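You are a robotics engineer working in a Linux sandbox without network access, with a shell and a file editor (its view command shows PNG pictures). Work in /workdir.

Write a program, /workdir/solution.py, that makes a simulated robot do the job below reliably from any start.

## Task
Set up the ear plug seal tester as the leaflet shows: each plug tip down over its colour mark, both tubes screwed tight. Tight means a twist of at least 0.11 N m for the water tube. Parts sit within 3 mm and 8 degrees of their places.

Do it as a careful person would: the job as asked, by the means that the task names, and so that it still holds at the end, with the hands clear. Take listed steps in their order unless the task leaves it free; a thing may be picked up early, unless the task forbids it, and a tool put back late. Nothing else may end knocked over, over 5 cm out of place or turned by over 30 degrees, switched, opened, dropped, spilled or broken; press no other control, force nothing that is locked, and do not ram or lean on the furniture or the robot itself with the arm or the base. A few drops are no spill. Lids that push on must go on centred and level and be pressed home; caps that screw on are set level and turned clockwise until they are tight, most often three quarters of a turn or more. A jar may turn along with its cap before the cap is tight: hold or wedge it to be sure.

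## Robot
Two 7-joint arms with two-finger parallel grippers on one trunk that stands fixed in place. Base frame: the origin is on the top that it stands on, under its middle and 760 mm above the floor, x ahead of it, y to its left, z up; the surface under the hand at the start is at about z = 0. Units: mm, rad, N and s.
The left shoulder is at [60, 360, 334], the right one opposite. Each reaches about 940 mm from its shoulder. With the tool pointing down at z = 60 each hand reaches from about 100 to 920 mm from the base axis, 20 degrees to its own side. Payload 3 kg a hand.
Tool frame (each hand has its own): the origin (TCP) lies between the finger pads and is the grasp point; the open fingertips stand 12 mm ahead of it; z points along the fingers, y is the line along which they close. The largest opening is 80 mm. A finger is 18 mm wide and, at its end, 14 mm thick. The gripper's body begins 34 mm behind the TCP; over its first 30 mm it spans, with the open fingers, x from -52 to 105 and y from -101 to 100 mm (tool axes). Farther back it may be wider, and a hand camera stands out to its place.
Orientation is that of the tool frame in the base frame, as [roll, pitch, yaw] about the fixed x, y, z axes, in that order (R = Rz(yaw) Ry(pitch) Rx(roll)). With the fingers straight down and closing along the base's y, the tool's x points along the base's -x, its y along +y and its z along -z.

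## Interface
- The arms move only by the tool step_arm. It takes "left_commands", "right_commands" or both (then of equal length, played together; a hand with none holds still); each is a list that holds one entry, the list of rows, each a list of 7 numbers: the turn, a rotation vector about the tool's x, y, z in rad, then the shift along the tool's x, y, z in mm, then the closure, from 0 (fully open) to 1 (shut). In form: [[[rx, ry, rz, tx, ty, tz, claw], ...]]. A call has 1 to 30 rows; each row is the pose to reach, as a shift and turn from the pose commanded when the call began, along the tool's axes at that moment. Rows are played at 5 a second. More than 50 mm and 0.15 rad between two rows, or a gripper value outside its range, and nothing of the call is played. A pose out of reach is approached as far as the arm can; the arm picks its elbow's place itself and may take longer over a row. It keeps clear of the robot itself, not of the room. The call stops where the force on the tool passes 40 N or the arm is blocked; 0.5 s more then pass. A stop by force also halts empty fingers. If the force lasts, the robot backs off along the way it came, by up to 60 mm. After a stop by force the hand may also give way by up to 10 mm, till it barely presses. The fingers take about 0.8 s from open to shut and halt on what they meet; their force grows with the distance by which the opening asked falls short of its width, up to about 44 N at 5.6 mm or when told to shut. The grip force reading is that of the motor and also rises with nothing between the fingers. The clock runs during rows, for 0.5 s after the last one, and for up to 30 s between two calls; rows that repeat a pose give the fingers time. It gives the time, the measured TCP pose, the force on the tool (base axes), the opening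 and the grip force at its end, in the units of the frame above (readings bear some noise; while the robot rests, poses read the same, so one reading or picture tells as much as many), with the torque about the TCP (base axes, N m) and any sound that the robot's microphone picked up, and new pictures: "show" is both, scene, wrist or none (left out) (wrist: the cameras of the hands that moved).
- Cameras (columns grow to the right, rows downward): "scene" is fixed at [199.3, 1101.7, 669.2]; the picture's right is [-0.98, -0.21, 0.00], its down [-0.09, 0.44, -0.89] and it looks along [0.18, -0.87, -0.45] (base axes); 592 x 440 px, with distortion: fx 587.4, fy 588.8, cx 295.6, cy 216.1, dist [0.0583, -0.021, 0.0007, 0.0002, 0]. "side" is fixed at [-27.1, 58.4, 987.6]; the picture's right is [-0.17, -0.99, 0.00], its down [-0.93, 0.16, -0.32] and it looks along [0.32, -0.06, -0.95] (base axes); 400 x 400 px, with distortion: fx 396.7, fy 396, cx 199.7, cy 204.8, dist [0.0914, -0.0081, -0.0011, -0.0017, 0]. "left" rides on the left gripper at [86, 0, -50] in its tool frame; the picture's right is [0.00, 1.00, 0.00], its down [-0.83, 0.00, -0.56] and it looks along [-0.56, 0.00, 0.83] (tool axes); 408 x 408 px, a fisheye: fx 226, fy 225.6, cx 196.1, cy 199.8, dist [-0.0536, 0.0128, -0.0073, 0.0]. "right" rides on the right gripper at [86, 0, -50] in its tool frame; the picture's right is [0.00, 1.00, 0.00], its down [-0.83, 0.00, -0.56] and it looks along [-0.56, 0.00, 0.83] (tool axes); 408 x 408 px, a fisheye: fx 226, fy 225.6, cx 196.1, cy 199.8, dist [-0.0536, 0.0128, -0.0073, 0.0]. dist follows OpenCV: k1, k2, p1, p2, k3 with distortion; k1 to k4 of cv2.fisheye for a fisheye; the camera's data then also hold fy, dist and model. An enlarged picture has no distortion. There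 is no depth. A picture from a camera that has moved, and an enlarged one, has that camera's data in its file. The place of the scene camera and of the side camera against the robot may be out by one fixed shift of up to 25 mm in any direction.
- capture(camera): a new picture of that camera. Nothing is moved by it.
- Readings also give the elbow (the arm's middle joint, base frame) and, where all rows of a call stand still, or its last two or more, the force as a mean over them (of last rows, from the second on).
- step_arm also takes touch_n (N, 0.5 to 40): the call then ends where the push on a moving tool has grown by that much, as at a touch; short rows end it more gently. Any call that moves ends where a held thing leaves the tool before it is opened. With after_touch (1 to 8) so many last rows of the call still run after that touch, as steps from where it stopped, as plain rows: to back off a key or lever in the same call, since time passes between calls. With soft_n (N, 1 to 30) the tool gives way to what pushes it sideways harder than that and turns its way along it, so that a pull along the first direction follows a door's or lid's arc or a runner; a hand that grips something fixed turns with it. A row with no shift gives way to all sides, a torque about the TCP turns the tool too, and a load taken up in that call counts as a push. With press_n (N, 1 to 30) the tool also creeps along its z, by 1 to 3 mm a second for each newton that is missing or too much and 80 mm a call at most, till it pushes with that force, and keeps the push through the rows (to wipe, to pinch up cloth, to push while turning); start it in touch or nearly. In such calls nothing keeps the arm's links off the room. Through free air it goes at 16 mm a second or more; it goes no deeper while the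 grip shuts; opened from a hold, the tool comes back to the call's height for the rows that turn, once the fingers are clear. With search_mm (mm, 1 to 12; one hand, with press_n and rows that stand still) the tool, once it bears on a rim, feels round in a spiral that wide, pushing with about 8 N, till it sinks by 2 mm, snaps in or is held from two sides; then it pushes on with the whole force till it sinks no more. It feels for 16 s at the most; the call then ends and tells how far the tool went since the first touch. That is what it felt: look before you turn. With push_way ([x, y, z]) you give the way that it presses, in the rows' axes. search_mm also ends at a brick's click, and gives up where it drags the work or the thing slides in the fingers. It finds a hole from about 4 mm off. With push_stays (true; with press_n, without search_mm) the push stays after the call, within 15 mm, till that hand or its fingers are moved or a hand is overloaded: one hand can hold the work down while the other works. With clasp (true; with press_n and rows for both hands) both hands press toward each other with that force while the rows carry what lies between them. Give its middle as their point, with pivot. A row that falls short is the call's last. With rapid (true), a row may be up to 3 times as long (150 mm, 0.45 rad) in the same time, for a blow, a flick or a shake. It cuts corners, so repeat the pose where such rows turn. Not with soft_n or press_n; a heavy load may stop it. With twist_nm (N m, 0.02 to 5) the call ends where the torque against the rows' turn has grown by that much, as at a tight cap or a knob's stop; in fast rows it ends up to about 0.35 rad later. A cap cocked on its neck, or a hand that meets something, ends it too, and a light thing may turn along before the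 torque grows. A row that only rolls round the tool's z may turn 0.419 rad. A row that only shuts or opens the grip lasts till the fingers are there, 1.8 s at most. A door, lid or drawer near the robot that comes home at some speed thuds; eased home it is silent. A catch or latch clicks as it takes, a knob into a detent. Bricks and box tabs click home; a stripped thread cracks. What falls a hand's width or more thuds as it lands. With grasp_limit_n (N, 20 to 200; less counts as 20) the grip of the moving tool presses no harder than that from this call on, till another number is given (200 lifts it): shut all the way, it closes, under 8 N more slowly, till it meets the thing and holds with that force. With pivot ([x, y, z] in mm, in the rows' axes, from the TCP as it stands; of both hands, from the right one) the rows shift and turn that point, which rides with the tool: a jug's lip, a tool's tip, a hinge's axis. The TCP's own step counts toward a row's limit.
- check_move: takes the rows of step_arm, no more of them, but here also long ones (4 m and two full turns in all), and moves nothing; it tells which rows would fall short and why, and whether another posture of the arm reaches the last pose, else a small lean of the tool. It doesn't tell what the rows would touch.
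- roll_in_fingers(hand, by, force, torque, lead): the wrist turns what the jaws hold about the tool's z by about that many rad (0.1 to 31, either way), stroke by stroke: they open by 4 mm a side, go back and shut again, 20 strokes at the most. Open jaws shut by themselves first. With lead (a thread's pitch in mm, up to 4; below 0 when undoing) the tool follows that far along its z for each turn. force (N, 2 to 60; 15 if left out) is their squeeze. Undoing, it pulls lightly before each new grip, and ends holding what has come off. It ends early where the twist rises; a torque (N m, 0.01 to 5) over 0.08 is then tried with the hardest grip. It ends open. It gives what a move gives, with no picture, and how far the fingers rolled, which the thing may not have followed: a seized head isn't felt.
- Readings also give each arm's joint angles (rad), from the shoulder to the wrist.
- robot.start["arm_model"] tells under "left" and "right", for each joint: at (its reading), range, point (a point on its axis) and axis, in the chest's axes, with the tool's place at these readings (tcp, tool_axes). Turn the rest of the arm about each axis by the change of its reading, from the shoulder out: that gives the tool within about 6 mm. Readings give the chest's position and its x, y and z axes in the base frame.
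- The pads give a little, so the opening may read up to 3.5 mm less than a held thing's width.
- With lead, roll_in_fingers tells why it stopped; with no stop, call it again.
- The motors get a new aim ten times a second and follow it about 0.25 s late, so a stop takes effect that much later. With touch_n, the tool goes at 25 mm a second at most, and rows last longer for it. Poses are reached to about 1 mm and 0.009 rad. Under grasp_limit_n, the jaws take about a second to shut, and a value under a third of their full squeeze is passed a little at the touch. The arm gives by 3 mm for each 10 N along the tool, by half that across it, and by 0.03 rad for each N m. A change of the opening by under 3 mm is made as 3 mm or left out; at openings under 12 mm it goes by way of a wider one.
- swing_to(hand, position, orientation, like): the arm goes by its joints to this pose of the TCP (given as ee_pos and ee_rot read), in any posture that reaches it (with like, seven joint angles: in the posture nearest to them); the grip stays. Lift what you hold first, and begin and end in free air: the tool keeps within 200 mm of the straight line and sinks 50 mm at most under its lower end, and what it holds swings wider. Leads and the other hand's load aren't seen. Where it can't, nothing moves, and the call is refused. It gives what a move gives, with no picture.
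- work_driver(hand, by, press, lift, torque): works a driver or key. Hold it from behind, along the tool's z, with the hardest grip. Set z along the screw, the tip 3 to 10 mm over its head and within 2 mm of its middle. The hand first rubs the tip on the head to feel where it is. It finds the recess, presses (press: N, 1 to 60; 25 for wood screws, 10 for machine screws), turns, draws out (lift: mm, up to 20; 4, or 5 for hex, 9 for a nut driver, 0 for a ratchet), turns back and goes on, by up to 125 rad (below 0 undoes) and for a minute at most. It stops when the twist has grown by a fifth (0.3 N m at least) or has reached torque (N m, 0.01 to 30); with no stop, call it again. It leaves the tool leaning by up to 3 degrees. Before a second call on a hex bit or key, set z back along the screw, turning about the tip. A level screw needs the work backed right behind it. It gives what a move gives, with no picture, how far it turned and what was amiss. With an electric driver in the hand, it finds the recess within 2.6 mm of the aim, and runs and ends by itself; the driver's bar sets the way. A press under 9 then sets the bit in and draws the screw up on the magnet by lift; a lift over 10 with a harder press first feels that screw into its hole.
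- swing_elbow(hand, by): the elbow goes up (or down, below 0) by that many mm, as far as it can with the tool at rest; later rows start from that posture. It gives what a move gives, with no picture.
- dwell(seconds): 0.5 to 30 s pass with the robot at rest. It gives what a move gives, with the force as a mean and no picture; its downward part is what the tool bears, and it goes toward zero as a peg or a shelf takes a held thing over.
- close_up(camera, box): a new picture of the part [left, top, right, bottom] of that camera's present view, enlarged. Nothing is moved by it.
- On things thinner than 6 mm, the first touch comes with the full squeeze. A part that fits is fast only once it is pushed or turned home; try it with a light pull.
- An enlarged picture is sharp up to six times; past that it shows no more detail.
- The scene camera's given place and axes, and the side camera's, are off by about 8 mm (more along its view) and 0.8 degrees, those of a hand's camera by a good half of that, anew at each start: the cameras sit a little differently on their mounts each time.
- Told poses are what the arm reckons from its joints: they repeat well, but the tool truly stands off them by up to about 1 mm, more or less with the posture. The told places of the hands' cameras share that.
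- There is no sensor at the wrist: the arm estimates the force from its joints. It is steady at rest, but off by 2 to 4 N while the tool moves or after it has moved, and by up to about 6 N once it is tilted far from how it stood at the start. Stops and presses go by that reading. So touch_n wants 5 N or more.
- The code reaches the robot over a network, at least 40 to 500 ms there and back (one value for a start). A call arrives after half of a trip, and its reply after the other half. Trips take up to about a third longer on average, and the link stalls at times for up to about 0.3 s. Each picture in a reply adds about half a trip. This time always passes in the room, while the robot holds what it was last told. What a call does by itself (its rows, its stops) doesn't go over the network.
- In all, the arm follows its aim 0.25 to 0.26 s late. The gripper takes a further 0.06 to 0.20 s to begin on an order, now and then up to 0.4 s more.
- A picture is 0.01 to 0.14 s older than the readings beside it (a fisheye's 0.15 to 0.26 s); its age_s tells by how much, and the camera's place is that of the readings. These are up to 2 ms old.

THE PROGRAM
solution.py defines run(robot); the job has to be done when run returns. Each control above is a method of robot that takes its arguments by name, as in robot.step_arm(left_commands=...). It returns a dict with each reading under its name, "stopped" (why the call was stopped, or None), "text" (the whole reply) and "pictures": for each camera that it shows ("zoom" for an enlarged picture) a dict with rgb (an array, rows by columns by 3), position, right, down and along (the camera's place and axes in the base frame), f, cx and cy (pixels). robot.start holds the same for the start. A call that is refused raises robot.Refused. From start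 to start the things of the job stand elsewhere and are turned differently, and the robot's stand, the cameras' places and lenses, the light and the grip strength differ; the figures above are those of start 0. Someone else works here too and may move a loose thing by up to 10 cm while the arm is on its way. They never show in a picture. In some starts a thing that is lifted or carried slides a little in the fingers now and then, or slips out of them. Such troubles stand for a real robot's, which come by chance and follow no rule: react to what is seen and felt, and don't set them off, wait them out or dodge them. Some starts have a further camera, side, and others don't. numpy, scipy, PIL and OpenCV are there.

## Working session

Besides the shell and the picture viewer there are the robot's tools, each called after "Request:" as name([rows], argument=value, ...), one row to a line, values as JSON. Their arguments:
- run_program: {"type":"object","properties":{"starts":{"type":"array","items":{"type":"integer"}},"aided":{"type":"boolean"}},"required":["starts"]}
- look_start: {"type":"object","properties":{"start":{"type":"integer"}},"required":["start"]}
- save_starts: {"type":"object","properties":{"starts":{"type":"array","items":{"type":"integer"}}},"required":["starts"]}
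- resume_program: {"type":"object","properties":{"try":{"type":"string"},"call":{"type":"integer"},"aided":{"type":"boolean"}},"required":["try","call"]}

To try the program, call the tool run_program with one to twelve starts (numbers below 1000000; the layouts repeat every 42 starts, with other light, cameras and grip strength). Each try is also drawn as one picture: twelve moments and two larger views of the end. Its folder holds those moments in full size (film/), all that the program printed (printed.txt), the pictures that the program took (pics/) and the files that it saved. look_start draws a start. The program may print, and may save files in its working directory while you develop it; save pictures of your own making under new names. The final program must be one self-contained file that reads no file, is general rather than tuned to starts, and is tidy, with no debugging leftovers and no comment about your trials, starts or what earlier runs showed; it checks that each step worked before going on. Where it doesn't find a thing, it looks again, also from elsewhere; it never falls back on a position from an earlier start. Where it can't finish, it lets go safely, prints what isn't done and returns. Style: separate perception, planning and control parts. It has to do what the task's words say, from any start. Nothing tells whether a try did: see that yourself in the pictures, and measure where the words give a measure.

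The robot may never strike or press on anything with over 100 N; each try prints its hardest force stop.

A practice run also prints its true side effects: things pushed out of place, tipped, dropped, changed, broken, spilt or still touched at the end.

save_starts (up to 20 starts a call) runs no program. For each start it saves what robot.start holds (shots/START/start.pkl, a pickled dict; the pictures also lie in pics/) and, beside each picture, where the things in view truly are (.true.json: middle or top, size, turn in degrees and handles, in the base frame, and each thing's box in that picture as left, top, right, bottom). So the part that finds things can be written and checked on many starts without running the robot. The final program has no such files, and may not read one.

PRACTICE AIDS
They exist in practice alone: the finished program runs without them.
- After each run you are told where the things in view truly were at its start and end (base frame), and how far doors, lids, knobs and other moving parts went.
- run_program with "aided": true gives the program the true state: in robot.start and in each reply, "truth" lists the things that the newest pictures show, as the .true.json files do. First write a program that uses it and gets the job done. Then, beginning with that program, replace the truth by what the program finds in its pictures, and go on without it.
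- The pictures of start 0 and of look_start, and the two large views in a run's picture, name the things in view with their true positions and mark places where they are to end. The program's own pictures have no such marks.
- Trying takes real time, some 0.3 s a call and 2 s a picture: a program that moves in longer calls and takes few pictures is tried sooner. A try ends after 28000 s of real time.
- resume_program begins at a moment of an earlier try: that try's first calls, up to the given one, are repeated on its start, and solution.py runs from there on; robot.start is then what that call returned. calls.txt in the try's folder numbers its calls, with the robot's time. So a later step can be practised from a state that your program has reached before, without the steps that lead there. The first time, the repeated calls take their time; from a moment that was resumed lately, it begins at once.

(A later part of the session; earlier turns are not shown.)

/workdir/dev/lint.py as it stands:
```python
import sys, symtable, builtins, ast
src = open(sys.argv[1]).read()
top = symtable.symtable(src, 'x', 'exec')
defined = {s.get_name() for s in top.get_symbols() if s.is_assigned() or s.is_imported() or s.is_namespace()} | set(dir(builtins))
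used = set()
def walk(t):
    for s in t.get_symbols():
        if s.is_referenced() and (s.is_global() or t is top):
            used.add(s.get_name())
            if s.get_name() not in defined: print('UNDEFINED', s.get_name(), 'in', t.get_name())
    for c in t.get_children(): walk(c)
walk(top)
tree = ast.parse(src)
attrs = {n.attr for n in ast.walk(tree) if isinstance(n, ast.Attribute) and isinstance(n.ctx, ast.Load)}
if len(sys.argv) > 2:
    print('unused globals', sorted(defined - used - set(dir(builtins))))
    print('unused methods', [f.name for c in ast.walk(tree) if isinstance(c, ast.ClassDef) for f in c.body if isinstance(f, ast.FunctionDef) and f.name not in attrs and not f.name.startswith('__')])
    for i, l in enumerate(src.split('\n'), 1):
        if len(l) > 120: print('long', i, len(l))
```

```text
The tester is set up.

start 796567: the program ran to its end; ended at 1012 s after 548 calls; force stops 0; side effects: none; picture: runs/036_start796567/film.png
truly, at the start (base frame, mm): tester deck middle [216.0, 218.0, 19.0], turned 65.0 degrees; drip cup middle [218.0, 389.0, 18.0], turned 171.0 degrees; model ear canal middle [324.0, 149.0, 24.0], turned 124.0 degrees; test ear plug middle [232.0, -320.0, 24.0], turned 74.0 degrees; drip cup middle [330.0, 393.0, 18.0], turned -1.0 degrees; model ear canal middle [212.0, 63.0, 24.0], turned -65.0 degrees; test ear plug middle [229.0, -268.0, 24.0], turned -107.0 degrees; water tube middle [494.0, -198.0, 37.0], turned 49.0 degrees; water tube middle [410.0, -266.0, 46.0], turned 78.0 degrees; tester leaflet middle [560.0, 135.0, 133.0], turned -90.0 degrees; ear plug case lid middle [653.0, -137.0, 28.0], turned to 26.0 degrees (shut 0.0, open 170.0); ear plug case middle [656.0,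 -136.0, 8.0], turned -73.0 degrees; three-flange ear plug middle [709.0, -181.0, 6.0], turned 68.0 degrees; three-flange ear plug middle [687.0, -71.0, 6.0], turned -67.0 degrees; ballpoint pen middle [690.0, -381.0, 5.0], turned 3.0 degrees; demonstration ear block middle [265.0, 484.0, 21.0], turned -90.0 degrees
truly, at the end (base frame, mm): tester deck middle [297.0, 0.0, 77.0], turned 89.0 degrees; drip cup middle [297.0, -34.0, 38.0], turned -147.0 degrees; model ear canal middle [297.0, -34.0, 82.0], turned 51.0 degrees; test ear plug middle [298.0, 34.0, 95.0], turned 133.0 degrees; drip cup middle [297.0, 35.0, 38.0], turned 59.0 degrees; model ear canal middle [298.0, 34.0, 82.0], turned -21.0 degrees; test ear plug middle [297.0, -34.0, 95.0], turned -134.0 degrees; water tube middle [297.0, 34.0, 114.0], turned 48.0 degrees; water tube middle [297.0, -34.0, 114.0], turned 107.0 degrees; camera swivel arm middle [306.0, -585.0, 383.0], turned to -0.0 degrees (shut -90.0, open 90.0); camera head middle [303.0, -595.0, 386.0], turned to -0.0 degrees (shut -45.0, open 45.0); pocket camera middle [300.0, -601.0, 334.0], turned -112.0 degrees; mobile phone middle [253.0, -654.0, 324.0], turned -112.0 degrees; table tripod middle [301.0, -577.0, 182.0], turned -90.0 degrees
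truly, parts that move: ear plug case lid turns from 0 (shut) to 170 (open) degrees: 26 at the start, 26 to 26 on the way, 26 at the end; right mouse button slides from 0 (shut) to 1 (open) mm: -0 at the start, -0 to -0 on the way, -0 at the end; mouse wheel turns from 0 (shut) to 360 (open) degrees: -0 at the start, -0 to -0 on the way, -0 at the end; left mouse button slides from 0 (shut) to 1 (open) mm: -0 at the start, -0 to -0 on the way, -0 at the end; right key slides from 0 (shut) to 1 (open) mm: -0 at the start, -0 to -0 on the way, -0 at the end; slash key slides from 0 (shut) to 1 (open) mm: -0 at the start, -0 to -0 on the way, -0 at the end; enter key slides from 0 (shut) to 1 (open) mm: -0 at the start, -0 to -0 on the way, -0 at the end; camera swivel arm turns from -90 (shut) to 90 (open) degrees: -0 at the start, -0 to -0 on the way, -0 at the end
The water tube bore twists of 0.36 and 0.29 N m.
The water tube bore twists of 0.23 and 0.50 N m.
The tester is set up.

start 658391: the program ran to its end; ended at 692 s after 463 calls; force stops 0; side effects: none; picture: runs/036_start658391/film.png
truly, at the start (base frame, mm): tester deck middle [386.0, 251.0, 27.0], turned 85.0 degrees; drip cup middle [217.0, 328.0, 29.0], turned -113.0 degrees; model ear canal middle [381.0, 118.0, 24.0], turned 180.0 degrees; test ear plug middle [197.0, -19.0, 15.0], turned -108.0 degrees; drip cup middle [243.0, 132.0, 29.0], turned -149.0 degrees; model ear canal middle [292.0, -245.0, 24.0], turned 75.0 degrees; test ear plug middle [308.0, -294.0, 24.0], turned -98.0 degrees; water tube middle [436.0, -193.0, 46.0], turned -15.0 degrees; water tube middle [257.0, -319.0, 46.0], turned 22.0 degrees; usb plug middle [540.0, -426.0, 47.0], turned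 -154.0 degrees; tester leaflet middle [560.0, 135.0, 133.0], turned -90.0 degrees; right key middle [552.0, -481.0, 58.0], slid to -0.0 (shut 0.0, open 1.0); laptop power plug middle [463.0, -468.0, 78.0], turned -154.0 degrees; ballpoint pen middle [690.0, -381.0, 5.0], turned 3.0 degrees; esc key middle [540.0, -499.0, 64.0], slid to -0.0 (shut 0.0, open 1.0); down key middle [560.0, -498.0, 58.0], slid to -0.0 (shut 0.0, open 1.0)
truly, at the end (base frame, mm): tester deck middle [297.0, 0.0, 77.0], turned 90.0 degrees; drip cup middle [298.0, -34.0, 38.0], turned -173.0 degrees; model ear canal middle [298.0, 34.0, 82.0], turned 74.0 degrees; test ear plug middle [298.0, 34.0, 95.0], turned -138.0 degrees; drip cup middle [297.0, 34.0, 38.0], turned 76.0 degrees; model ear canal middle [297.0, -34.0, 82.0], turned 15.0 degrees; test ear plug middle [297.0, -34.0, 95.0], turned -56.0 degrees; water tube middle [297.0, 34.0, 114.0], turned -46.0 degrees; water tube middle [297.0, -34.0, 114.0], turned 97.0 degrees; camera swivel arm middle [306.0, -585.0, 383.0], turned to -0.0 degrees (shut -90.0, open 90.0); camera head middle [303.0, -596.0, 386.0], turned to -0.0 degrees (shut -45.0, open 45.0); pocket camera middle [300.0, -601.0, 334.0], turned -112.0 degrees; mobile phone middle [253.0, -655.0, 324.0], turned -112.0 degrees; table tripod middle [301.0, -578.0, 182.0], turned -90.0 degrees
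truly, parts that move: right key slides from 0 (shut) to 1 (open) mm: -0 at the start, -0 to -0 on the way, -0 at the end; esc key slides from 0 (shut) to 1 (open) mm: -0 at the start, -0 to -0 on the way, -0 at the end; down key slides from 0 (shut) to 1 (open) mm: -0 at the start, -0 to -0 on the way, -0 at the end; enter key slides from 0 (shut) to 1 (open) mm: -0 at the start, -0 to -0 on the way, -0 at the end; slash key slides from 0 (shut) to 1 (open) mm: -0 at the start, -0 to -0 on the way, -0 at the end; ear plug case lid turns from 0 (shut) to 170 (open) degrees: 26 at the start, 26 to 26 on the way, 26 at the end; right mouse button slides from 0 (shut) to 1 (open) mm: -0 at the start, -0 to -0 on the way, -0 at the end; mouse wheel turns from 0 (shut) to 360 (open) degrees: -0 at the start, -0 to -0 on the way, -0 at the end
The water tube bore twists of 0.18 and 0.20 N m.
The water tube bore twists of 0.32 and 0.29 N m.
The tester is set up.
```

View /workdir/runs/036_start564509/film.png

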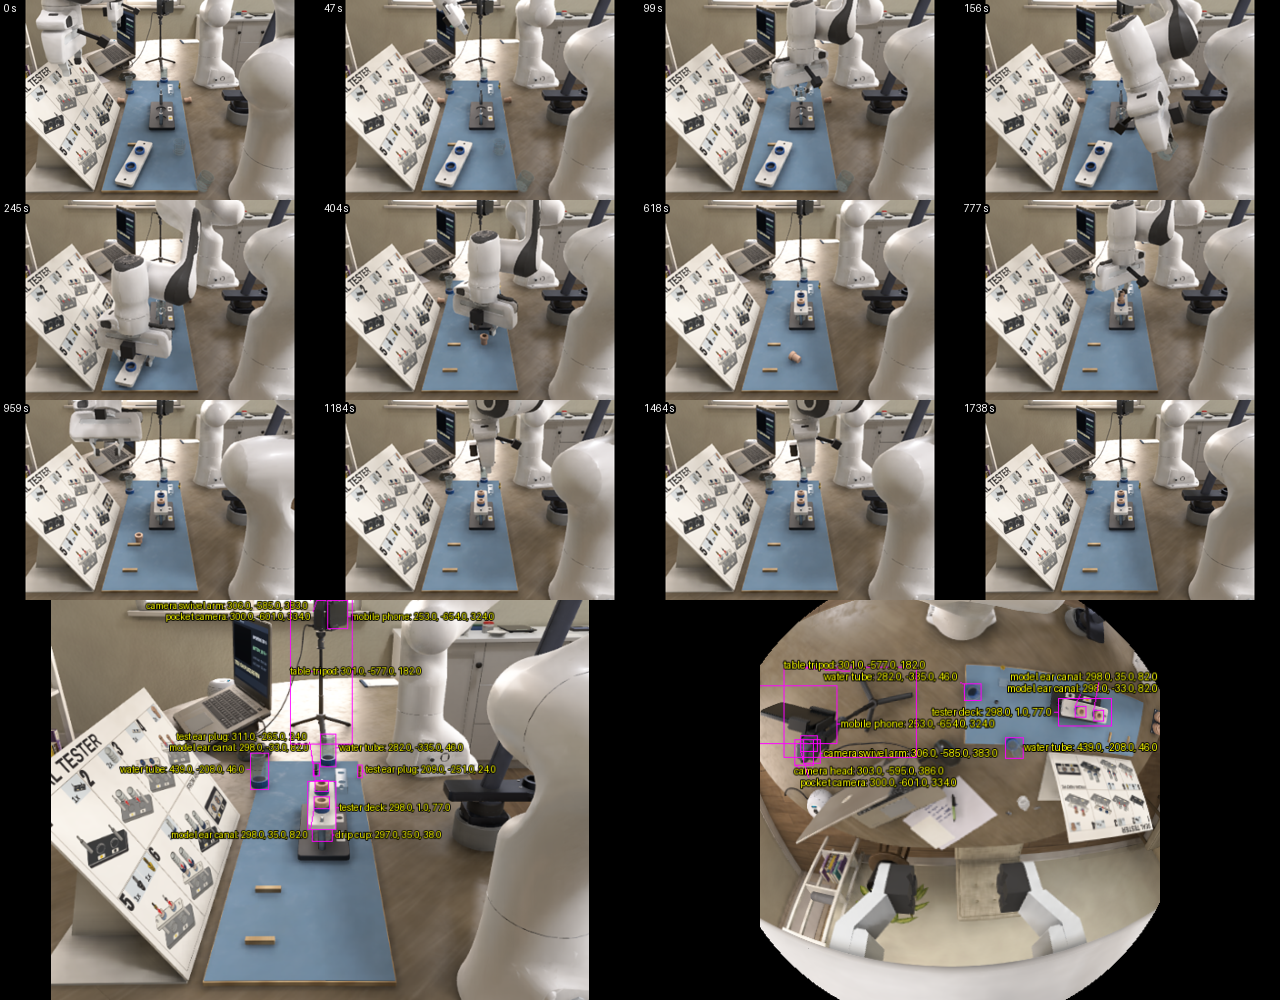

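```bash
cd /workdir/dev && cat src/20_edges.py src/30_scene.py
```

```text
# ======================================================================================
# Perception
# ======================================================================================

MOUNT = shift([86.2, 0, -50.2]) @ turn(Y, -0.598) @ turn(Z, np.pi / 2)
DIRECTIONS = 12
FAINT = 0.2


def sample(image, uv):
    flat = uv.reshape(len(uv), -1, 2).astype(np.float32)
    return cv2.remap(image, flat, None, cv2.INTER_LINEAR).reshape(uv.shape[:-1] + image.shape[2:])


def ramp(values, zero, one):
    return np.clip((values - zero) / (one - zero), 0, 1)


def remembered(method):
    """Makes a picture's method work out each of its results only once."""
    def lookup(self, *arguments):
        key = (method.__name__, *arguments)
        if key not in self.memory:
            self.memory[key] = method(self, *arguments)
        return self.memory[key]
    return lookup


class Picture:
    """A picture without distortion, its camera's pose, and the solids that may hide things in it."""

    def __init__(self, rgb, pose, focal, centre, blinds=()):
        self.rgb, self.pose, self.focal = rgb, pose, focal
        self.centre, self.blinds = np.asarray(centre, float), list(blinds)
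        self.size, self.eye, self.memory = np.array(rgb.shape[1::-1]), spot(pose), {}

    def project(self, points):
        local = (points - self.eye) @ self.pose[:3, :3]
        return self.centre + self.focal * local[..., :2] / np.maximum(local[..., 2:], 1.0)

    def on_level(self, uv, height):
        """The points at a height that are seen at the given pixels."""
        ray = (np.asarray(uv, float) - self.centre) / self.focal @ self.pose[:3, :2].T + self.pose[:3, 2]
        return self.eye + ray * ((height - self.eye[2]) / np.minimum(ray[..., 2], -1e-3))[..., None]

    def scale(self, point):
        """Pixels to a millimetre at a point."""
        return self.focal / max((point - self.eye) @ self.pose[:3, 2], 20.0)

    def shows(self, points):
        uv = self.project(points)
        seen = ((uv > 2) & (uv < self.size - 3)).all(-1)
        for blind in self.blinds:
            seen &= ~blind.cuts(self.eye, points)
        return seen

    def normals(self, points, tangents):
        return unit(self.project(points + 0.05 * tangents) - self.project(points))[..., ::-1] * [1, -1]

    @remembered
    def slopes(self, blur):
        """Colour gradients along columns and rows, in units of the picture's grain."""
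        smooth = cv2.GaussianBlur(np.sqrt(self.rgb.astype(np.float32) + 10), (0, 0), blur)
        dx, dy = (cv2.Sobel(smooth, cv2.CV_32F, i, 1 - i, scale=blur / 8) for i in (1, 0))
        grain = np.percentile(np.hypot(norm(dx[::3, ::3]), norm(dy[::3, ::3])), 30) + 0.01
        return dx / grain, dy / grain

    @remembered
    def edge_maps(self, cell):
        """For each direction: how much more of an edge each cell holds than the cells round it."""
        dx, dy = self.slopes(max(0.8, cell / 4))
        xx, xy, yy = ((a * b).sum(-1) for a, b in ((dx, dx), (dx, dy), (dy, dy)))
        strength = np.maximum(np.sqrt(np.hypot(xx - yy, 2 * xy)) - 1.0, 0)
        strength, angle = strength / (strength + 2.5), np.arctan2(2 * xy, xx - yy)
        maps = []
        for direction in np.arange(DIRECTIONS, dtype=np.float32) * np.float32(2 * np.pi / DIRECTIONS):
            edge = cv2.dilate(strength * ramp(np.cos(angle - direction), 0.55, 0.92), np.ones((cell | 1,) * 2))
            edge = cv2.GaussianBlur(edge[::cell, ::cell], (0, 0), 0.6)
            maps.append(edge - cv2.blur(edge, (15, 15)))
        return np.array(maps)

    @remembered
    def colours(self):
        """How well each pixel has each of the parts' colours, from 0 to 1."""
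        red, green, blue = np.moveaxis(np.log(cv2.GaussianBlur(self.rgb.astype(np.float32), (0, 0), 1.0) + 6), -1, 0)
        usual = np.log(np.float32(min(np.median(self.rgb[..., 1]), 110) + 6))
        grey, lit = ramp(np.abs(red - blue), 0.32, 0.2), np.maximum(ramp(red - usual, 0, 0.25), 0.3)
        return {"blue": ramp(blue - red, 0.5, 0.75),
                "yellow": ramp(green - blue, 0.4, 0.7),
                "peach": ramp(red - green, 0.03, 0.09) * ramp(green - blue, 0.45, 0.33) * lit,
                "black": grey * ramp(green - usual, -0.1, -0.35),
                "white": grey * ramp(green - usual, -0.05, 0.2)}

    def has_colour(self, name, point, reach):
        """Whether a colour shows anywhere within reach (mm) of a point."""
        span = reach * self.scale(point)
        (left, top), (right, bottom) = np.maximum(self.project(point) + [[-span], [span]], 0).astype(int)
        return (self.colours()[name][top:bottom, left:right] > 0.5).sum() > 20 * self.scale(point) ** 2

    def profile(self, uv, normal, steps):
        """The colour slopes across and along edges, at steps along their normals."""
        dx, dy = (sample(slope, uv[:, None] + steps[:, None] * normal[:, None]) for slope in self.slopes(1.0))
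        nx, ny = normal.T[:, :, None, None]
        return dx * nx + dy * ny, dy * nx - dx * ny

    def match(self, points, tangents, inks, reach):
        """For points on a model's edges and printed lines: their likes in the picture, with normals and weights."""
        uv, normal, printed = self.project(points), self.normals(points, tangents), inks.any(1)
        steps = np.arange(-np.ceil(reach) - 1, np.ceil(reach) + 1.1, 0.5)
        across, astray = map(norm, self.profile(uv, normal, steps))
        if printed.any():
            half = max(1.3, 0.35 * self.scale(points[0]))
            flanks = [side * self.profile(uv[printed], normal[printed], steps - side * half)[0] for side in (1, -1)]
            across[printed], astray[printed] = 1.5 * np.sum(flanks * inks[printed, None], -1).min(0), 0
        strength = np.maximum(across - 1.5 * astray - 0.7, 0)[:, 1:-1]
        before, here, after = across[:, :-2], across[:, 1:-1], across[:, 2:]
        merit = np.log1p(strength) * (here >= before) * (here > after) * np.exp(-0.7 * (steps[1:-1] / reach) ** 2)
        best = np.arange(len(uv)), merit.argmax(1)
        peak = 0.25 * (after - before)[best] / np.maximum((2 * here - before - after)[best], 1e-6)
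        weight = (strength / (strength + 2.0))[best] * (merit[best] > 0)
        return uv + (steps[1:-1][best[1]] + np.clip(peak, -0.5, 0.5))[:, None] * normal, normal, weight


class Match:
    """A posed shape's edges, each paired with an edge of a picture that lies within reach (mm)."""

    def __init__(self, shape, pose, picture, reach):
        points, tangents, plain = shape.edges(spot(inverse(pose), picture.eye))
        seen = (plain > 0.2) & picture.shows(apply(pose, points))
        self.picture, self.points, self.plain, self.inks = picture, points[seen], plain[seen], shape.inks[seen]
        self.share = self.plain.sum() / plain.sum()
        self.reach = max(1.5, reach * picture.scale(spot(pose, shape.middle)))
        self.targets, self.normals, self.weights = np.zeros((0, 2)), np.zeros((0, 2)), np.zeros(0)
        if seen.any():
            self.targets, self.normals, strength = picture.match(
                apply(pose, self.points), tangents[seen] @ pose[:3, :3].T, self.inks, self.reach)
            self.weights = strength * self.plain

    def errors(self, pose):
        return np.sum((self.picture.project(apply(pose, self.points)) - self.targets) * self.normals, 1)

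    def trust(self, errors):
        return self.weights / (1 + (errors / (0.7 * self.reach)) ** 2) ** 2


def refine(matches, poses_of, values, doubt):
    """Gauss-Newton steps on the values that give each match's pose; doubt is how far from 0 each may be."""
    def errors(values):
        return [match.errors(pose) for match, pose in zip(matches, poses_of(values))]

    base = np.concatenate(errors(values))
    jacobian = np.stack([(np.concatenate(errors(values + d)) - base) / 1e-4 for d in 1e-4 * np.eye(len(values))], 1)
    prior = 4 / np.square(doubt)
    for _ in range(3):
        residuals = errors(values)
        trust = np.concatenate([match.trust(r) for match, r in zip(matches, residuals)])
        values = values - np.linalg.solve(jacobian.T @ (jacobian * trust[:, None]) + np.diag(prior),
                                          jacobian.T @ (trust * np.concatenate(residuals)) + prior * values)
    return values


LOOSE = np.array([0.3, 0.3, 0.3, 10, 10, 6])
LEVEL = np.array([0.004, 0.004, 0.3, 10, 10, 0.4])


def fit(shape, pose, pictures, doubt=LOOSE, axes=np.eye(4)):
    """Moves a pose till the shape's edges lie on the pictures'; doubt is for turns and shifts in the axes."""
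    frame = shift(spot(pose, shape.middle) - spot(axes)) @ axes
    rest, values = inverse(frame) @ pose, np.zeros(6)

    def poses_of(values):
        return [frame @ from_step(values) @ rest] * len(pictures)

    for reach in np.geomspace(1.6 * shape.grain, 0.45, 5):
        matches = [Match(shape, pose, picture, reach) for picture in pictures]
        values = refine(matches, poses_of, values, doubt)
        pose = poses_of(values)[0]
    return pose


def rating(shape, pose, picture):
    """How well a picture bears out a pose, from 0 to 1, by the edges, lines and colours that it should show."""
    match = Match(shape, pose, picture, 0.7)
    support, printed = match.trust(match.errors(pose)), match.inks.any(1)
    score = support.sum() / max(match.plain.sum(), 12.0)
    if not shape.colours:
        score *= ramp((support[printed].sum() + 1) / (match.plain[printed].sum() + 1), -0.1, 0.35)
    for colour, points in shape.colours.items():
        points = apply(pose, points)
        points = points[picture.shows(points)]
        if len(points) and shape.is_round:
            score *= ramp(sample(picture.colours()[colour], picture.project(points)).mean(), 0.1, 0.32)
    return score


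def slide(shape, poses, picture, reach):
    """Slides each pose level by up to reach (mm) to where it suits the picture; returns poses and scores."""
    middles = spot(poses, shape.middle)
    scale = picture.scale(middles[0])
    cell = max(2, round(shape.grain * scale))
    span = int(np.ceil(reach * scale / cell))
    points, tangents, weights = shape.edges(spot(inverse(poses), picture.eye))
    points = apply(poses, points)
    normals = picture.normals(points, tangents @ np.swapaxes(poses[:, :3, :3], 1, 2))
    layers = np.round(np.arctan2(normals[..., 1], normals[..., 0]) * DIRECTIONS / np.pi).astype(int) % DIRECTIONS
    weights, maps = weights / weights.sum(1, keepdims=True), picture.edge_maps(cell)
    for colour, spots in shape.colours.items():
        points = np.concatenate([points, apply(poses, spots)], 1)
        layers = np.pad(layers, ((0, 0), (0, len(spots))), constant_values=len(maps))
        weights = np.pad(weights, ((0, 0), (0, len(spots))), constant_values=0.3 / len(spots))
        maps = np.concatenate([maps, picture.colours()[colour][None, ::cell, ::cell]])
    width = 2 * span + 1
    windows = sliding_window_view(np.pad(maps, ((0, 0), (width, width), (width, width))), (width, width), (1, 2))
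    corners = np.round(picture.project(points) / cell).astype(int) + span + 1
    corners = np.clip(corners, 0, np.array(windows.shape[2:0:-1]) - 1)
    totals = np.array([weight[used] @ windows[layer[used], corner[used, 1], corner[used, 0]].reshape(-1, width ** 2)
                       for weight, used, layer, corner in zip(np.float32(weights), weights > 0, layers, corners)])
    offsets = cell * (np.stack(np.divmod(totals.argmax(1), width)[::-1], 1) - span)
    return shift(picture.on_level(picture.project(middles) + offsets, middles[:, 2]) - middles) @ poses, totals.max(1)


def resting_poses(shape, quick=False):
    """The ways in which a shape may stand, lean or lie on a level at z = 0, with its middle over the origin."""
    if shape.is_round:
        rings = [(0, 1), (22, 10), (shape.lying_tilt, 32), (180, 1)]
        if not quick:
            rings += [(11, 6), (36, 16), (56, 22), (shape.lying_tilt - 14, 28), (shape.lying_tilt + 14, 28), (160, 8)]
        poses = np.concatenate([turn(Z, around(count)) @ turn(Y, np.radians(tilt)) for tilt, count in rings])
    elif shape is DECK:
        poses = np.concatenate([turn(Z, around(48) / 2) @ lean for lean in
                                (np.eye(4), *turn(Y, [-0.25, 0.25]), *turn(X, [-0.12, 0.12]))])
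    else:
        poses = turn(Z, around(96))
    lowest = apply(poses, shape.surface)[..., 2].min(1)
    return shift(-np.c_[spot(poses, shape.middle)[:, :2], lowest]) @ poses


@dataclass(eq=False)
class Part:
    shape: Shape
    pose: np.ndarray
    score: float = 1.0

    @property
    def middle(self):
        return spot(self.pose, self.shape.middle)

    @property
    def axis(self):
        return self.pose[:3, 2]

    @property
    def is_sure(self):
        return self.score > self.shape.sure

    def surface(self):
        return apply(self.pose, self.shape.surface)

    def solids(self):
        return [solid.moved(self.pose) for solid in self.shape.solids]


def likeliest(parts):
    """The best rated of some parts; one that stands on its head has to be rated clearly better."""
    return max(parts, key=lambda part: part.score * (0.85 if part.axis[2] < -0.5 else 1))


def best_fit(shape, poses, pictures, **options):
    """Fits each of a few poses and returns the part that all the pictures bear out best."""
    fitted = [fit(shape, pose, pictures, **options) for pose in poses]
    return likeliest(Part(shape, pose, min(rating(shape, pose, picture) for picture in pictures)) for pose in fitted)


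def seek(shape, poses, pictures, reach, count=3, **options):
    """The part that the pictures show within reach of one of many poses."""
    poses, scores = slide(shape, poses, pictures[-1], reach)
    return best_fit(shape, poses[np.argsort(-scores)[:count]], pictures, **options)


def calibrate(sightings, board_level):
    """The correction to a hand camera's mount, and the stand's pose, from pictures and the stand in each."""
    guess = levelled(sightings[0][1], board_level)
    pictures = [picture for picture, _ in sightings]

    def poses_of(values):
        back, stand = inverse(from_step(values[:6])), guess @ from_step(values[6:])
        return [picture.pose @ back @ inverse(picture.pose) @ stand for picture in pictures]

    def mismatch(values):
        errors = [picture.project(apply(pose, STAND.rims[::4, 0])) - picture.project(apply(seen, STAND.rims[::4, 0]))
                  for (picture, seen), pose in zip(sightings, poses_of(values))]
        return np.r_[np.ravel(errors), values / doubt]

    doubt = np.array([0.02, 0.02, 0.02, 8, 8, 8, 0.001, 0.001, 0.2, 30, 30, 0.3])
    values = least_squares(mismatch, np.zeros(12), x_scale=doubt, loss="soft_l1").x
    for reach in (2.0, 1.2, 0.8):
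        matches = [Match(STAND, pose, picture, reach) for picture, pose in zip(pictures, poses_of(values))]
        values = refine(matches, poses_of, values, doubt)
    return from_step(values[:6]), levelled(guess @ from_step(values[6:]), board_level)


def levelled(pose, height):
    """A pose set upright, with its origin at a height."""
    return shift((height - pose[2, 3]) * Z) @ swing(pose[:3, 2], Z, spot(pose)) @ pose


def furnishings():
    """Keep-out zones in the stand's frame: leaflet, mouse, laptop, tripod, ear block and plug case."""
    laptop = turn(Z, 0.45)
    return [Solid(shift([244, 135, 124]) @ turn(Y, 0.524), [1, 211, 153], pad=3),
            block((252, 362), (-80, 350), (-9, 135)),
            Solid(shift([177, -401, 8]) @ turn(Z, 0.68), [40, 21, 9], pad=9),
            Solid(shift([313, -590, 36]) @ laptop, [125, 170, 45], pad=5),
            Solid(shift([203, -640, 155]) @ laptop, [25, 170, 165], pad=10),
            block((-93, 127), (-650, -535), (-9, 410), pad=10),
            block((-107, 113), (-710, -505), (-9, 31)),
            block((-70, 6), (428, 540), (-9, 33), pad=2),
            block((-88, 24), (446, 522), (-9, 33), pad=2),
            drum(24, (-9, 32), (358, -136))]


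BOARD_LEVEL = 9.0
BOARD = [block((-92, 148), (-350, 350), (-BOARD_LEVEL, 0)), block((-57, -31), (-260, -160), (0, 19)),
         block((64, 104), (171, 179), (0, 8)), block((64, 104), (281, 289), (0, 8))]
MAST = [block((-65, 62), (-50, 50), (0, 105)), block((-190, 5), (-35, 35), (0, 950), pad=10)]


class Scene:
    """What is known of the bench: furnishings, stand, seats filled, loose parts, and places where a grip is awkward."""

    def __init__(self, stand):
        self.bench = self.stand = stand
        self.board = [solid.moved(stand) for solid in BOARD]
        self.room = [solid.moved(stand) for solid in furnishings()] + MAST
        self.loose, self.filled, self.awkward = [], [], []

    def seated(self, seat):
        return Part(seat.shape, self.stand @ seat.pose)

    def tester(self):
        return [Part(STAND, self.stand)] + [self.seated(seat) for seat in self.filled]

    def solids(self, but=None):
        return (self.room + self.board + [solid for part in self.tester() for solid in part.solids()]
                + [solid.padded(2) for part in self.loose if part is not but for solid in part.solids()])

    def level(self, points):
        """The height of the table, the board, the stand's plate or the deck under each point."""
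        out = np.zeros(points.shape[:-1])
        for solid in [self.board[0]] + [part.solids()[0] for part in self.tester() if not part.shape.is_round]:
            over = (np.abs(solid.local(points)[..., :2]) < solid.half[:2]).all(-1)
            out = np.where(over, spot(solid.pose)[2] + solid.half[2], out)
        return out

    def flat_spots(self):
        """For each side of the stand: places clear of the board's edge, the handiest first."""
        grid = np.mgrid[-35:250:25, 115:320:25, 0:1].reshape(3, -1).T
        for side in (1, -1):
            spots = apply(self.bench, grid[np.argsort(norm(grid - [50, 150, 0]))] * [1, side, 1])
            spots[:, 2] = self.level(spots)
            yield spots[np.ptp(self.level(spots[:, None] + 40 * heading(around(8))), axis=1) < 1]


def blinds_of(parts):
    """The solids by which some parts hide what is behind them."""
    return [solid.moved(part.pose) for part in parts for solid in part.shape.opaque]


def mark_colours(picture, stand):
    """The colour of the mark by each of the stand's two stations."""
    marks = apply(stand, np.array([dots(2, PLATE_TOP, centre) for centre in MARKS]))
    first, second = sample(picture.colours()["yellow"], picture.project(marks)).mean(1)
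    return ("yellow", "black") if first >= second else ("black", "yellow")


def candidates(shape, pictures, scene):
    """Parts of one shape that pictures from one place may show on the bench, the likeliest first."""
    grid = np.mgrid[-40:720:40, -600:601:40, 0:1].reshape(3, -1).T.astype(float)
    grid[:, 2] = scene.level(grid)
    middles = grid + 0.7 * shape.middle
    margins = np.array([np.minimum(uv := p.project(middles), p.size - uv).min(1) * p.shows(middles) for p in pictures])
    resting, known, guesses = resting_poses(shape, quick=True), scene.tester() + scene.loose, []
    for point, middle, margin, index in zip(grid, middles, margins.max(0), margins.argmax(0)):
        picture = pictures[index]
        if margin > 10 and all(picture.has_colour(colour, middle, 22 + 0.5 * shape.height) for colour in shape.colours):
            poses, scores = slide(shape, shift(point) @ resting, picture, 24)
            poses = poses[np.argsort(-scores)[:2]]
            weight = credibility(Part(shape, poses[0]), picture, known)
            if weight > 0.3:
                guesses.append((weight * scores.max(), poses, picture))
    parts = []
    for _, poses, picture in sorted(guesses, key=lambda guess: -guess[0])[:10]:
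        parts.append(best_fit(shape, poses, [picture]))
        parts[-1].score *= credibility(parts[-1], picture, known)
    parts.sort(key=lambda part: -part.score)
    return [part for i, part in enumerate(parts) if all(norm(part.middle - p.middle) > 20 for p in parts[:i])]


def steadied(part, eye, scene):
    """The nearest pose in which the part stands or lies flat, and is seen from the eye in the same place."""
    tilt, rests = angle_between(part.axis, Z), np.radians([0, part.shape.lying_tilt, 180])
    pose = turn(unit(np.cross(Z, part.axis)), rests[np.abs(rests - tilt).argmin()] - tilt, part.middle) @ part.pose
    ray = part.middle - eye
    return shift(ray * (scene.level(part.middle) - apply(pose, part.shape.surface)[:, 2].min()) / ray[2]) @ pose


def both_ways(shape, pose):
    """A pose and, for a cup, whose ends look much alike, the pose with its ends swapped."""
    return pose @ turn(X, [0, np.pi] if shape is CUP else [0], shape.middle)


def end_signs(pose, picture):
    """How well a cup's ends suit a pose: by the edge of its floor and, if it stands, by its bright rim."""
    floor = Match(CUP_FLOOR, pose, picture, 0.6)
    ends = picture.project(apply(pose, np.r_[dots(18, 0, count=400), dots(18, 40, count=400)]))
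    apart = norm(picture.project(apply(pose, floor.points))[:, None] - ends).min(1) > max(floor.reach, 2)
    paleness = np.log(cv2.GaussianBlur(picture.rgb.astype(np.float32), (0, 0), 1.0).min(2) + 6)
    rim, inside = (apply(pose, dots(radius, 40, count=64)) for radius in (17.3, 15.7))
    contrast = np.tanh((sample(paleness, picture.project(rim)) - sample(paleness, picture.project(inside))) / 0.04)
    return (floor.trust(floor.errors(pose))[apart].sum() / len(CUP_FLOOR.rims)
            + 0.5 * abs(pose[2, 2]) * np.mean(contrast * picture.shows(rim)) + 0.05 * pose[2, 2])


def locate(guess, pictures, scene, reach):
    """A loose part as the pictures show it, sought in all its attitudes within reach of a guess."""
    shape, resting = guess.shape, resting_poses(guess.shape)
    free = seek(shape, shift(guess.middle - spot(resting, shape.middle)) @ resting, pictures, reach, 4)
    free = likeliest([free, seek(shape, guess.pose[None], pictures, reach)])
    free = likeliest([free, seek(shape, both_ways(shape, free.pose), pictures, 3)])
    flat = seek(shape, both_ways(shape, steadied(free, pictures[-1].eye, scene)), pictures, 8, doubt=LEVEL)
    perched = min(guess.surface()[:, 2].min(), free.surface()[:, 2].min()) > BOARD_LEVEL + PIN_TOP
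    part = flat if flat.score > (1 if perched else 0.85) * free.score else free
    if shape is CUP:
        part.pose = max(both_ways(shape, part.pose), key=lambda pose: sum(end_signs(pose, p) for p in pictures))
    return part


def credibility(part, picture, known):
    """From 0 to 1: low for a part that is half hidden, is seen against a known part, or would stand inside one."""
    solids = [solid for other in known for solid in other.solids()]
    core = (part.surface() + part.middle) / 2
    if any(solid.distance(core).min() < -2 for solid in solids):
        return 0.0
    beyond = part.middle + 300 * unit(part.middle - picture.eye)
    backed = any(solid.cuts(picture.eye, beyond) for solid in solids)
    return (0.55 if backed else 1) * ramp(Match(part.shape, part.pose, picture, 1).share, 0.4, 0.9)


def locate_held(part, picture, tool):
    """A part in the fingers: most likely as it was gripped, but it may have slid over the pads or tipped."""
    stiff, free = (dict(doubt=np.array([0.02, tip, 0.05, 1.2, 0.6, 4]), axes=tool) for tip in (0.02, 0.3))
    slides = shift(np.mgrid[-12:13:1.5, 0:1, -6:14:1.5].reshape(3, -1).T @ tool[:3, :3].T)
    tips = turn(tool[:3, 1], np.linspace(-0.42, 0.42, 13), spot(tool, 6 * Z))
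    stayed = best_fit(part.shape, [part.pose], [picture], **stiff)
    slid = seek(part.shape, slides @ part.pose, [picture], 0, 8, **stiff)
    tipped = seek(part.shape, tips @ part.pose, [picture], 9, 5, **free)
    moved = slid if slid.score > 0.9 * tipped.score else tipped
    found = stayed if stayed.score > 0.7 * moved.score else moved
    return trued(found, part, picture.eye, spot(tool)) if part.shape.is_round else found


def trued(found, expected, eye, grasp):
    """One picture tells a round part's distance and slight lean poorly; these are taken from how it was gripped."""
    pose, ray = found.pose, unit(found.middle - eye)
    if angle_between(found.axis, expected.axis) < 0.065:
        pose = swing(found.axis, expected.axis, found.middle) @ pose
    gripped = spot(expected.pose, spot(inverse(expected.pose), grasp) * Z)
    depth = np.linalg.lstsq(np.c_[ray, pose[:3, 2]], gripped - spot(pose), rcond=0.2)[0][0]
    return Part(found.shape, shift(depth * ramp(abs(depth), 4, 2.5) * ray) @ pose, found.score)


def locate_seated(part, picture):
    """A part at its seat, where it may stand too high or askew."""
    leans = [np.eye(4)] + [turn(axis, 0.15, spot(part.pose)) for axis in heading(around(6))]
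    poses = [shift(rise * Z) @ lean @ part.pose for rise in range(0, 20, 2) for lean in leans]
    options = dict(doubt=np.array([0.1, 0.1, 0.05, 1, 1, 3]))
    home = best_fit(part.shape, [part.pose], [picture], **options)
    other = likeliest([seek(part.shape, np.array(poses), [picture], 2, **options),
                       best_fit(part.shape, shift(np.outer([3, 6, 9], Z)) @ part.pose, [picture], **options)])
    return home if home.score > 0.85 * other.score else other
```

```bash
cd /workdir/dev && cat mkdev.sh && ls && cat ed.py lib.py && cat devtail.py 2>/dev/null | head -120
```

```text
cat /workdir/dev/src/*.py /workdir/dev/tail.py > /workdir/solution.py; python /workdir/dev/lint.py /workdir/solution.py
an1.py
an2.py
an3.py
an4.py
an5.py
an6.py
an7.py
an8.py
an9.py
base_ctl.py
cal0.py
cam.py
chk.py
chk2.py
collect.py
cupm.py
cupm2.py
dims.py
dims2.py
e1.py
ed.py
exp1.py
exp2.py
exp3.py
exp4.py
exp_ctl.py
final_v1.py
final_v2.py
lg.py
lib.py
lint.py
meas1.py
meas2.py
mkdev.sh
mkexp.sh
mkheld.py
mkset.py
mktiles.py
mont.py
old
ov.py
pr1.py
red.py
s.py
src
t1.py
t2.py
t_36.py
t_az.py
t_cal.py
t_chk.py
t_col.py
t_det.py
t_drop.py
t_end.py
t_h.py
t_head.py
t_held.py
t_held2.py
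t_held3.py
t_near.py
t_ped.py
t_plan.py
t_r.py
t_top.py
t_tw.py
t_why.py
tail.py
truth.py
v_det.py
def sub(f, a, b, n=1):
    p = '/workdir/dev/' + (f if f.endswith('.py') else __import__('glob').glob('/workdir/dev/src/' + f + '*')[0][13:])
    s = open(p).read()
    assert s.count(a) == n, (f, s.count(a), a[:70])
    open(p, 'w').write(s.replace(a, b))
def span(f, a, z, b):
    """replace from the start of a up to (not including) z"""
    p = '/workdir/dev/' + (f if f.endswith('.py') else __import__('glob').glob('/workdir/dev/src/' + f + '*')[0][13:])
    s = open(p).read()
    assert s.count(a) == 1, (f, s.count(a), a[:70])
    i = s.index(a); j = s.index(z, i + 1) if z else len(s)
    open(p, 'w').write(s[:i] + b + s[j:])
import glob,pickle,os,time,sys
for _f in sorted(glob.glob('/workdir/dev/src/*.py')): exec(compile(open(_f).read(),_f,'exec'))
np.set_printoptions(precision=2,suppress=True,linewidth=170)
cv2.setNumThreads(1)
from mont import mont
def draw(pic,items,k=1,txt=''):
    im=cv2.resize(np.ascontiguousarray(pic.rgb[:,:,::-1]),None,fx=k,fy=k,interpolation=cv2.INTER_CUBIC)
    for n,p in enumerate(items):
        m=Match(p.shape,p.pose,pic,0.7); tr=m.trust(m.errors(p.pose))/np.maximum(m.plain,1e-3)
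        for u,t in zip((pic.project(apply(p.pose,m.points))+0.5)*k-0.5,tr): cv2.circle(im,(int(u[0]*16),int(u[1]*16)),16,(0,255,0) if t>0.3 else (0,0,255),-1,cv2.LINE_AA,4)
    for i,t in enumerate(txt.split('\n')): cv2.putText(im,t,(3,16+18*i),0,0.6,(0,255,255),1,cv2.LINE_AA)
    return im
def mk(e,mount=MOUNT):
    p=e['pic']; return Picture(p['rgb'],e['tool']@mount,p['f'],(p['cx'],p['cy']),[s.moved(e['tool']) for s in hand_solids(e['gap'])[:5]])
def tilt(p): return np.degrees(angle_between(p.axis,Z))
SHP={s.name:s for s in [STAND,CUP,CANAL,TUBE,DECK,*PLUGS.values()]}
def load(run): return pickle.load(open(glob.glob(f'/workdir/runs/{run}/log.pkl')[0],'rb'))
def pic(e): return Picture(cv2.imdecode(e['rgb'],1),e['pose'],e['f'],e['c'],[Solid(*b) for b in e['blinds']])
def show(run,idx,cols=4,scale=1,out='../tmp/a.png'):
    L=load(run); mont([draw(pic(L[i]),[Part(SHP[f[1]],f[2]) for f in L[i]['fits']],1,f'{i} '+' '.join('%s %.2f'%(f[0],f[3]) for f in L[i]['fits'])) for i in idx],cols,out,scale)
```

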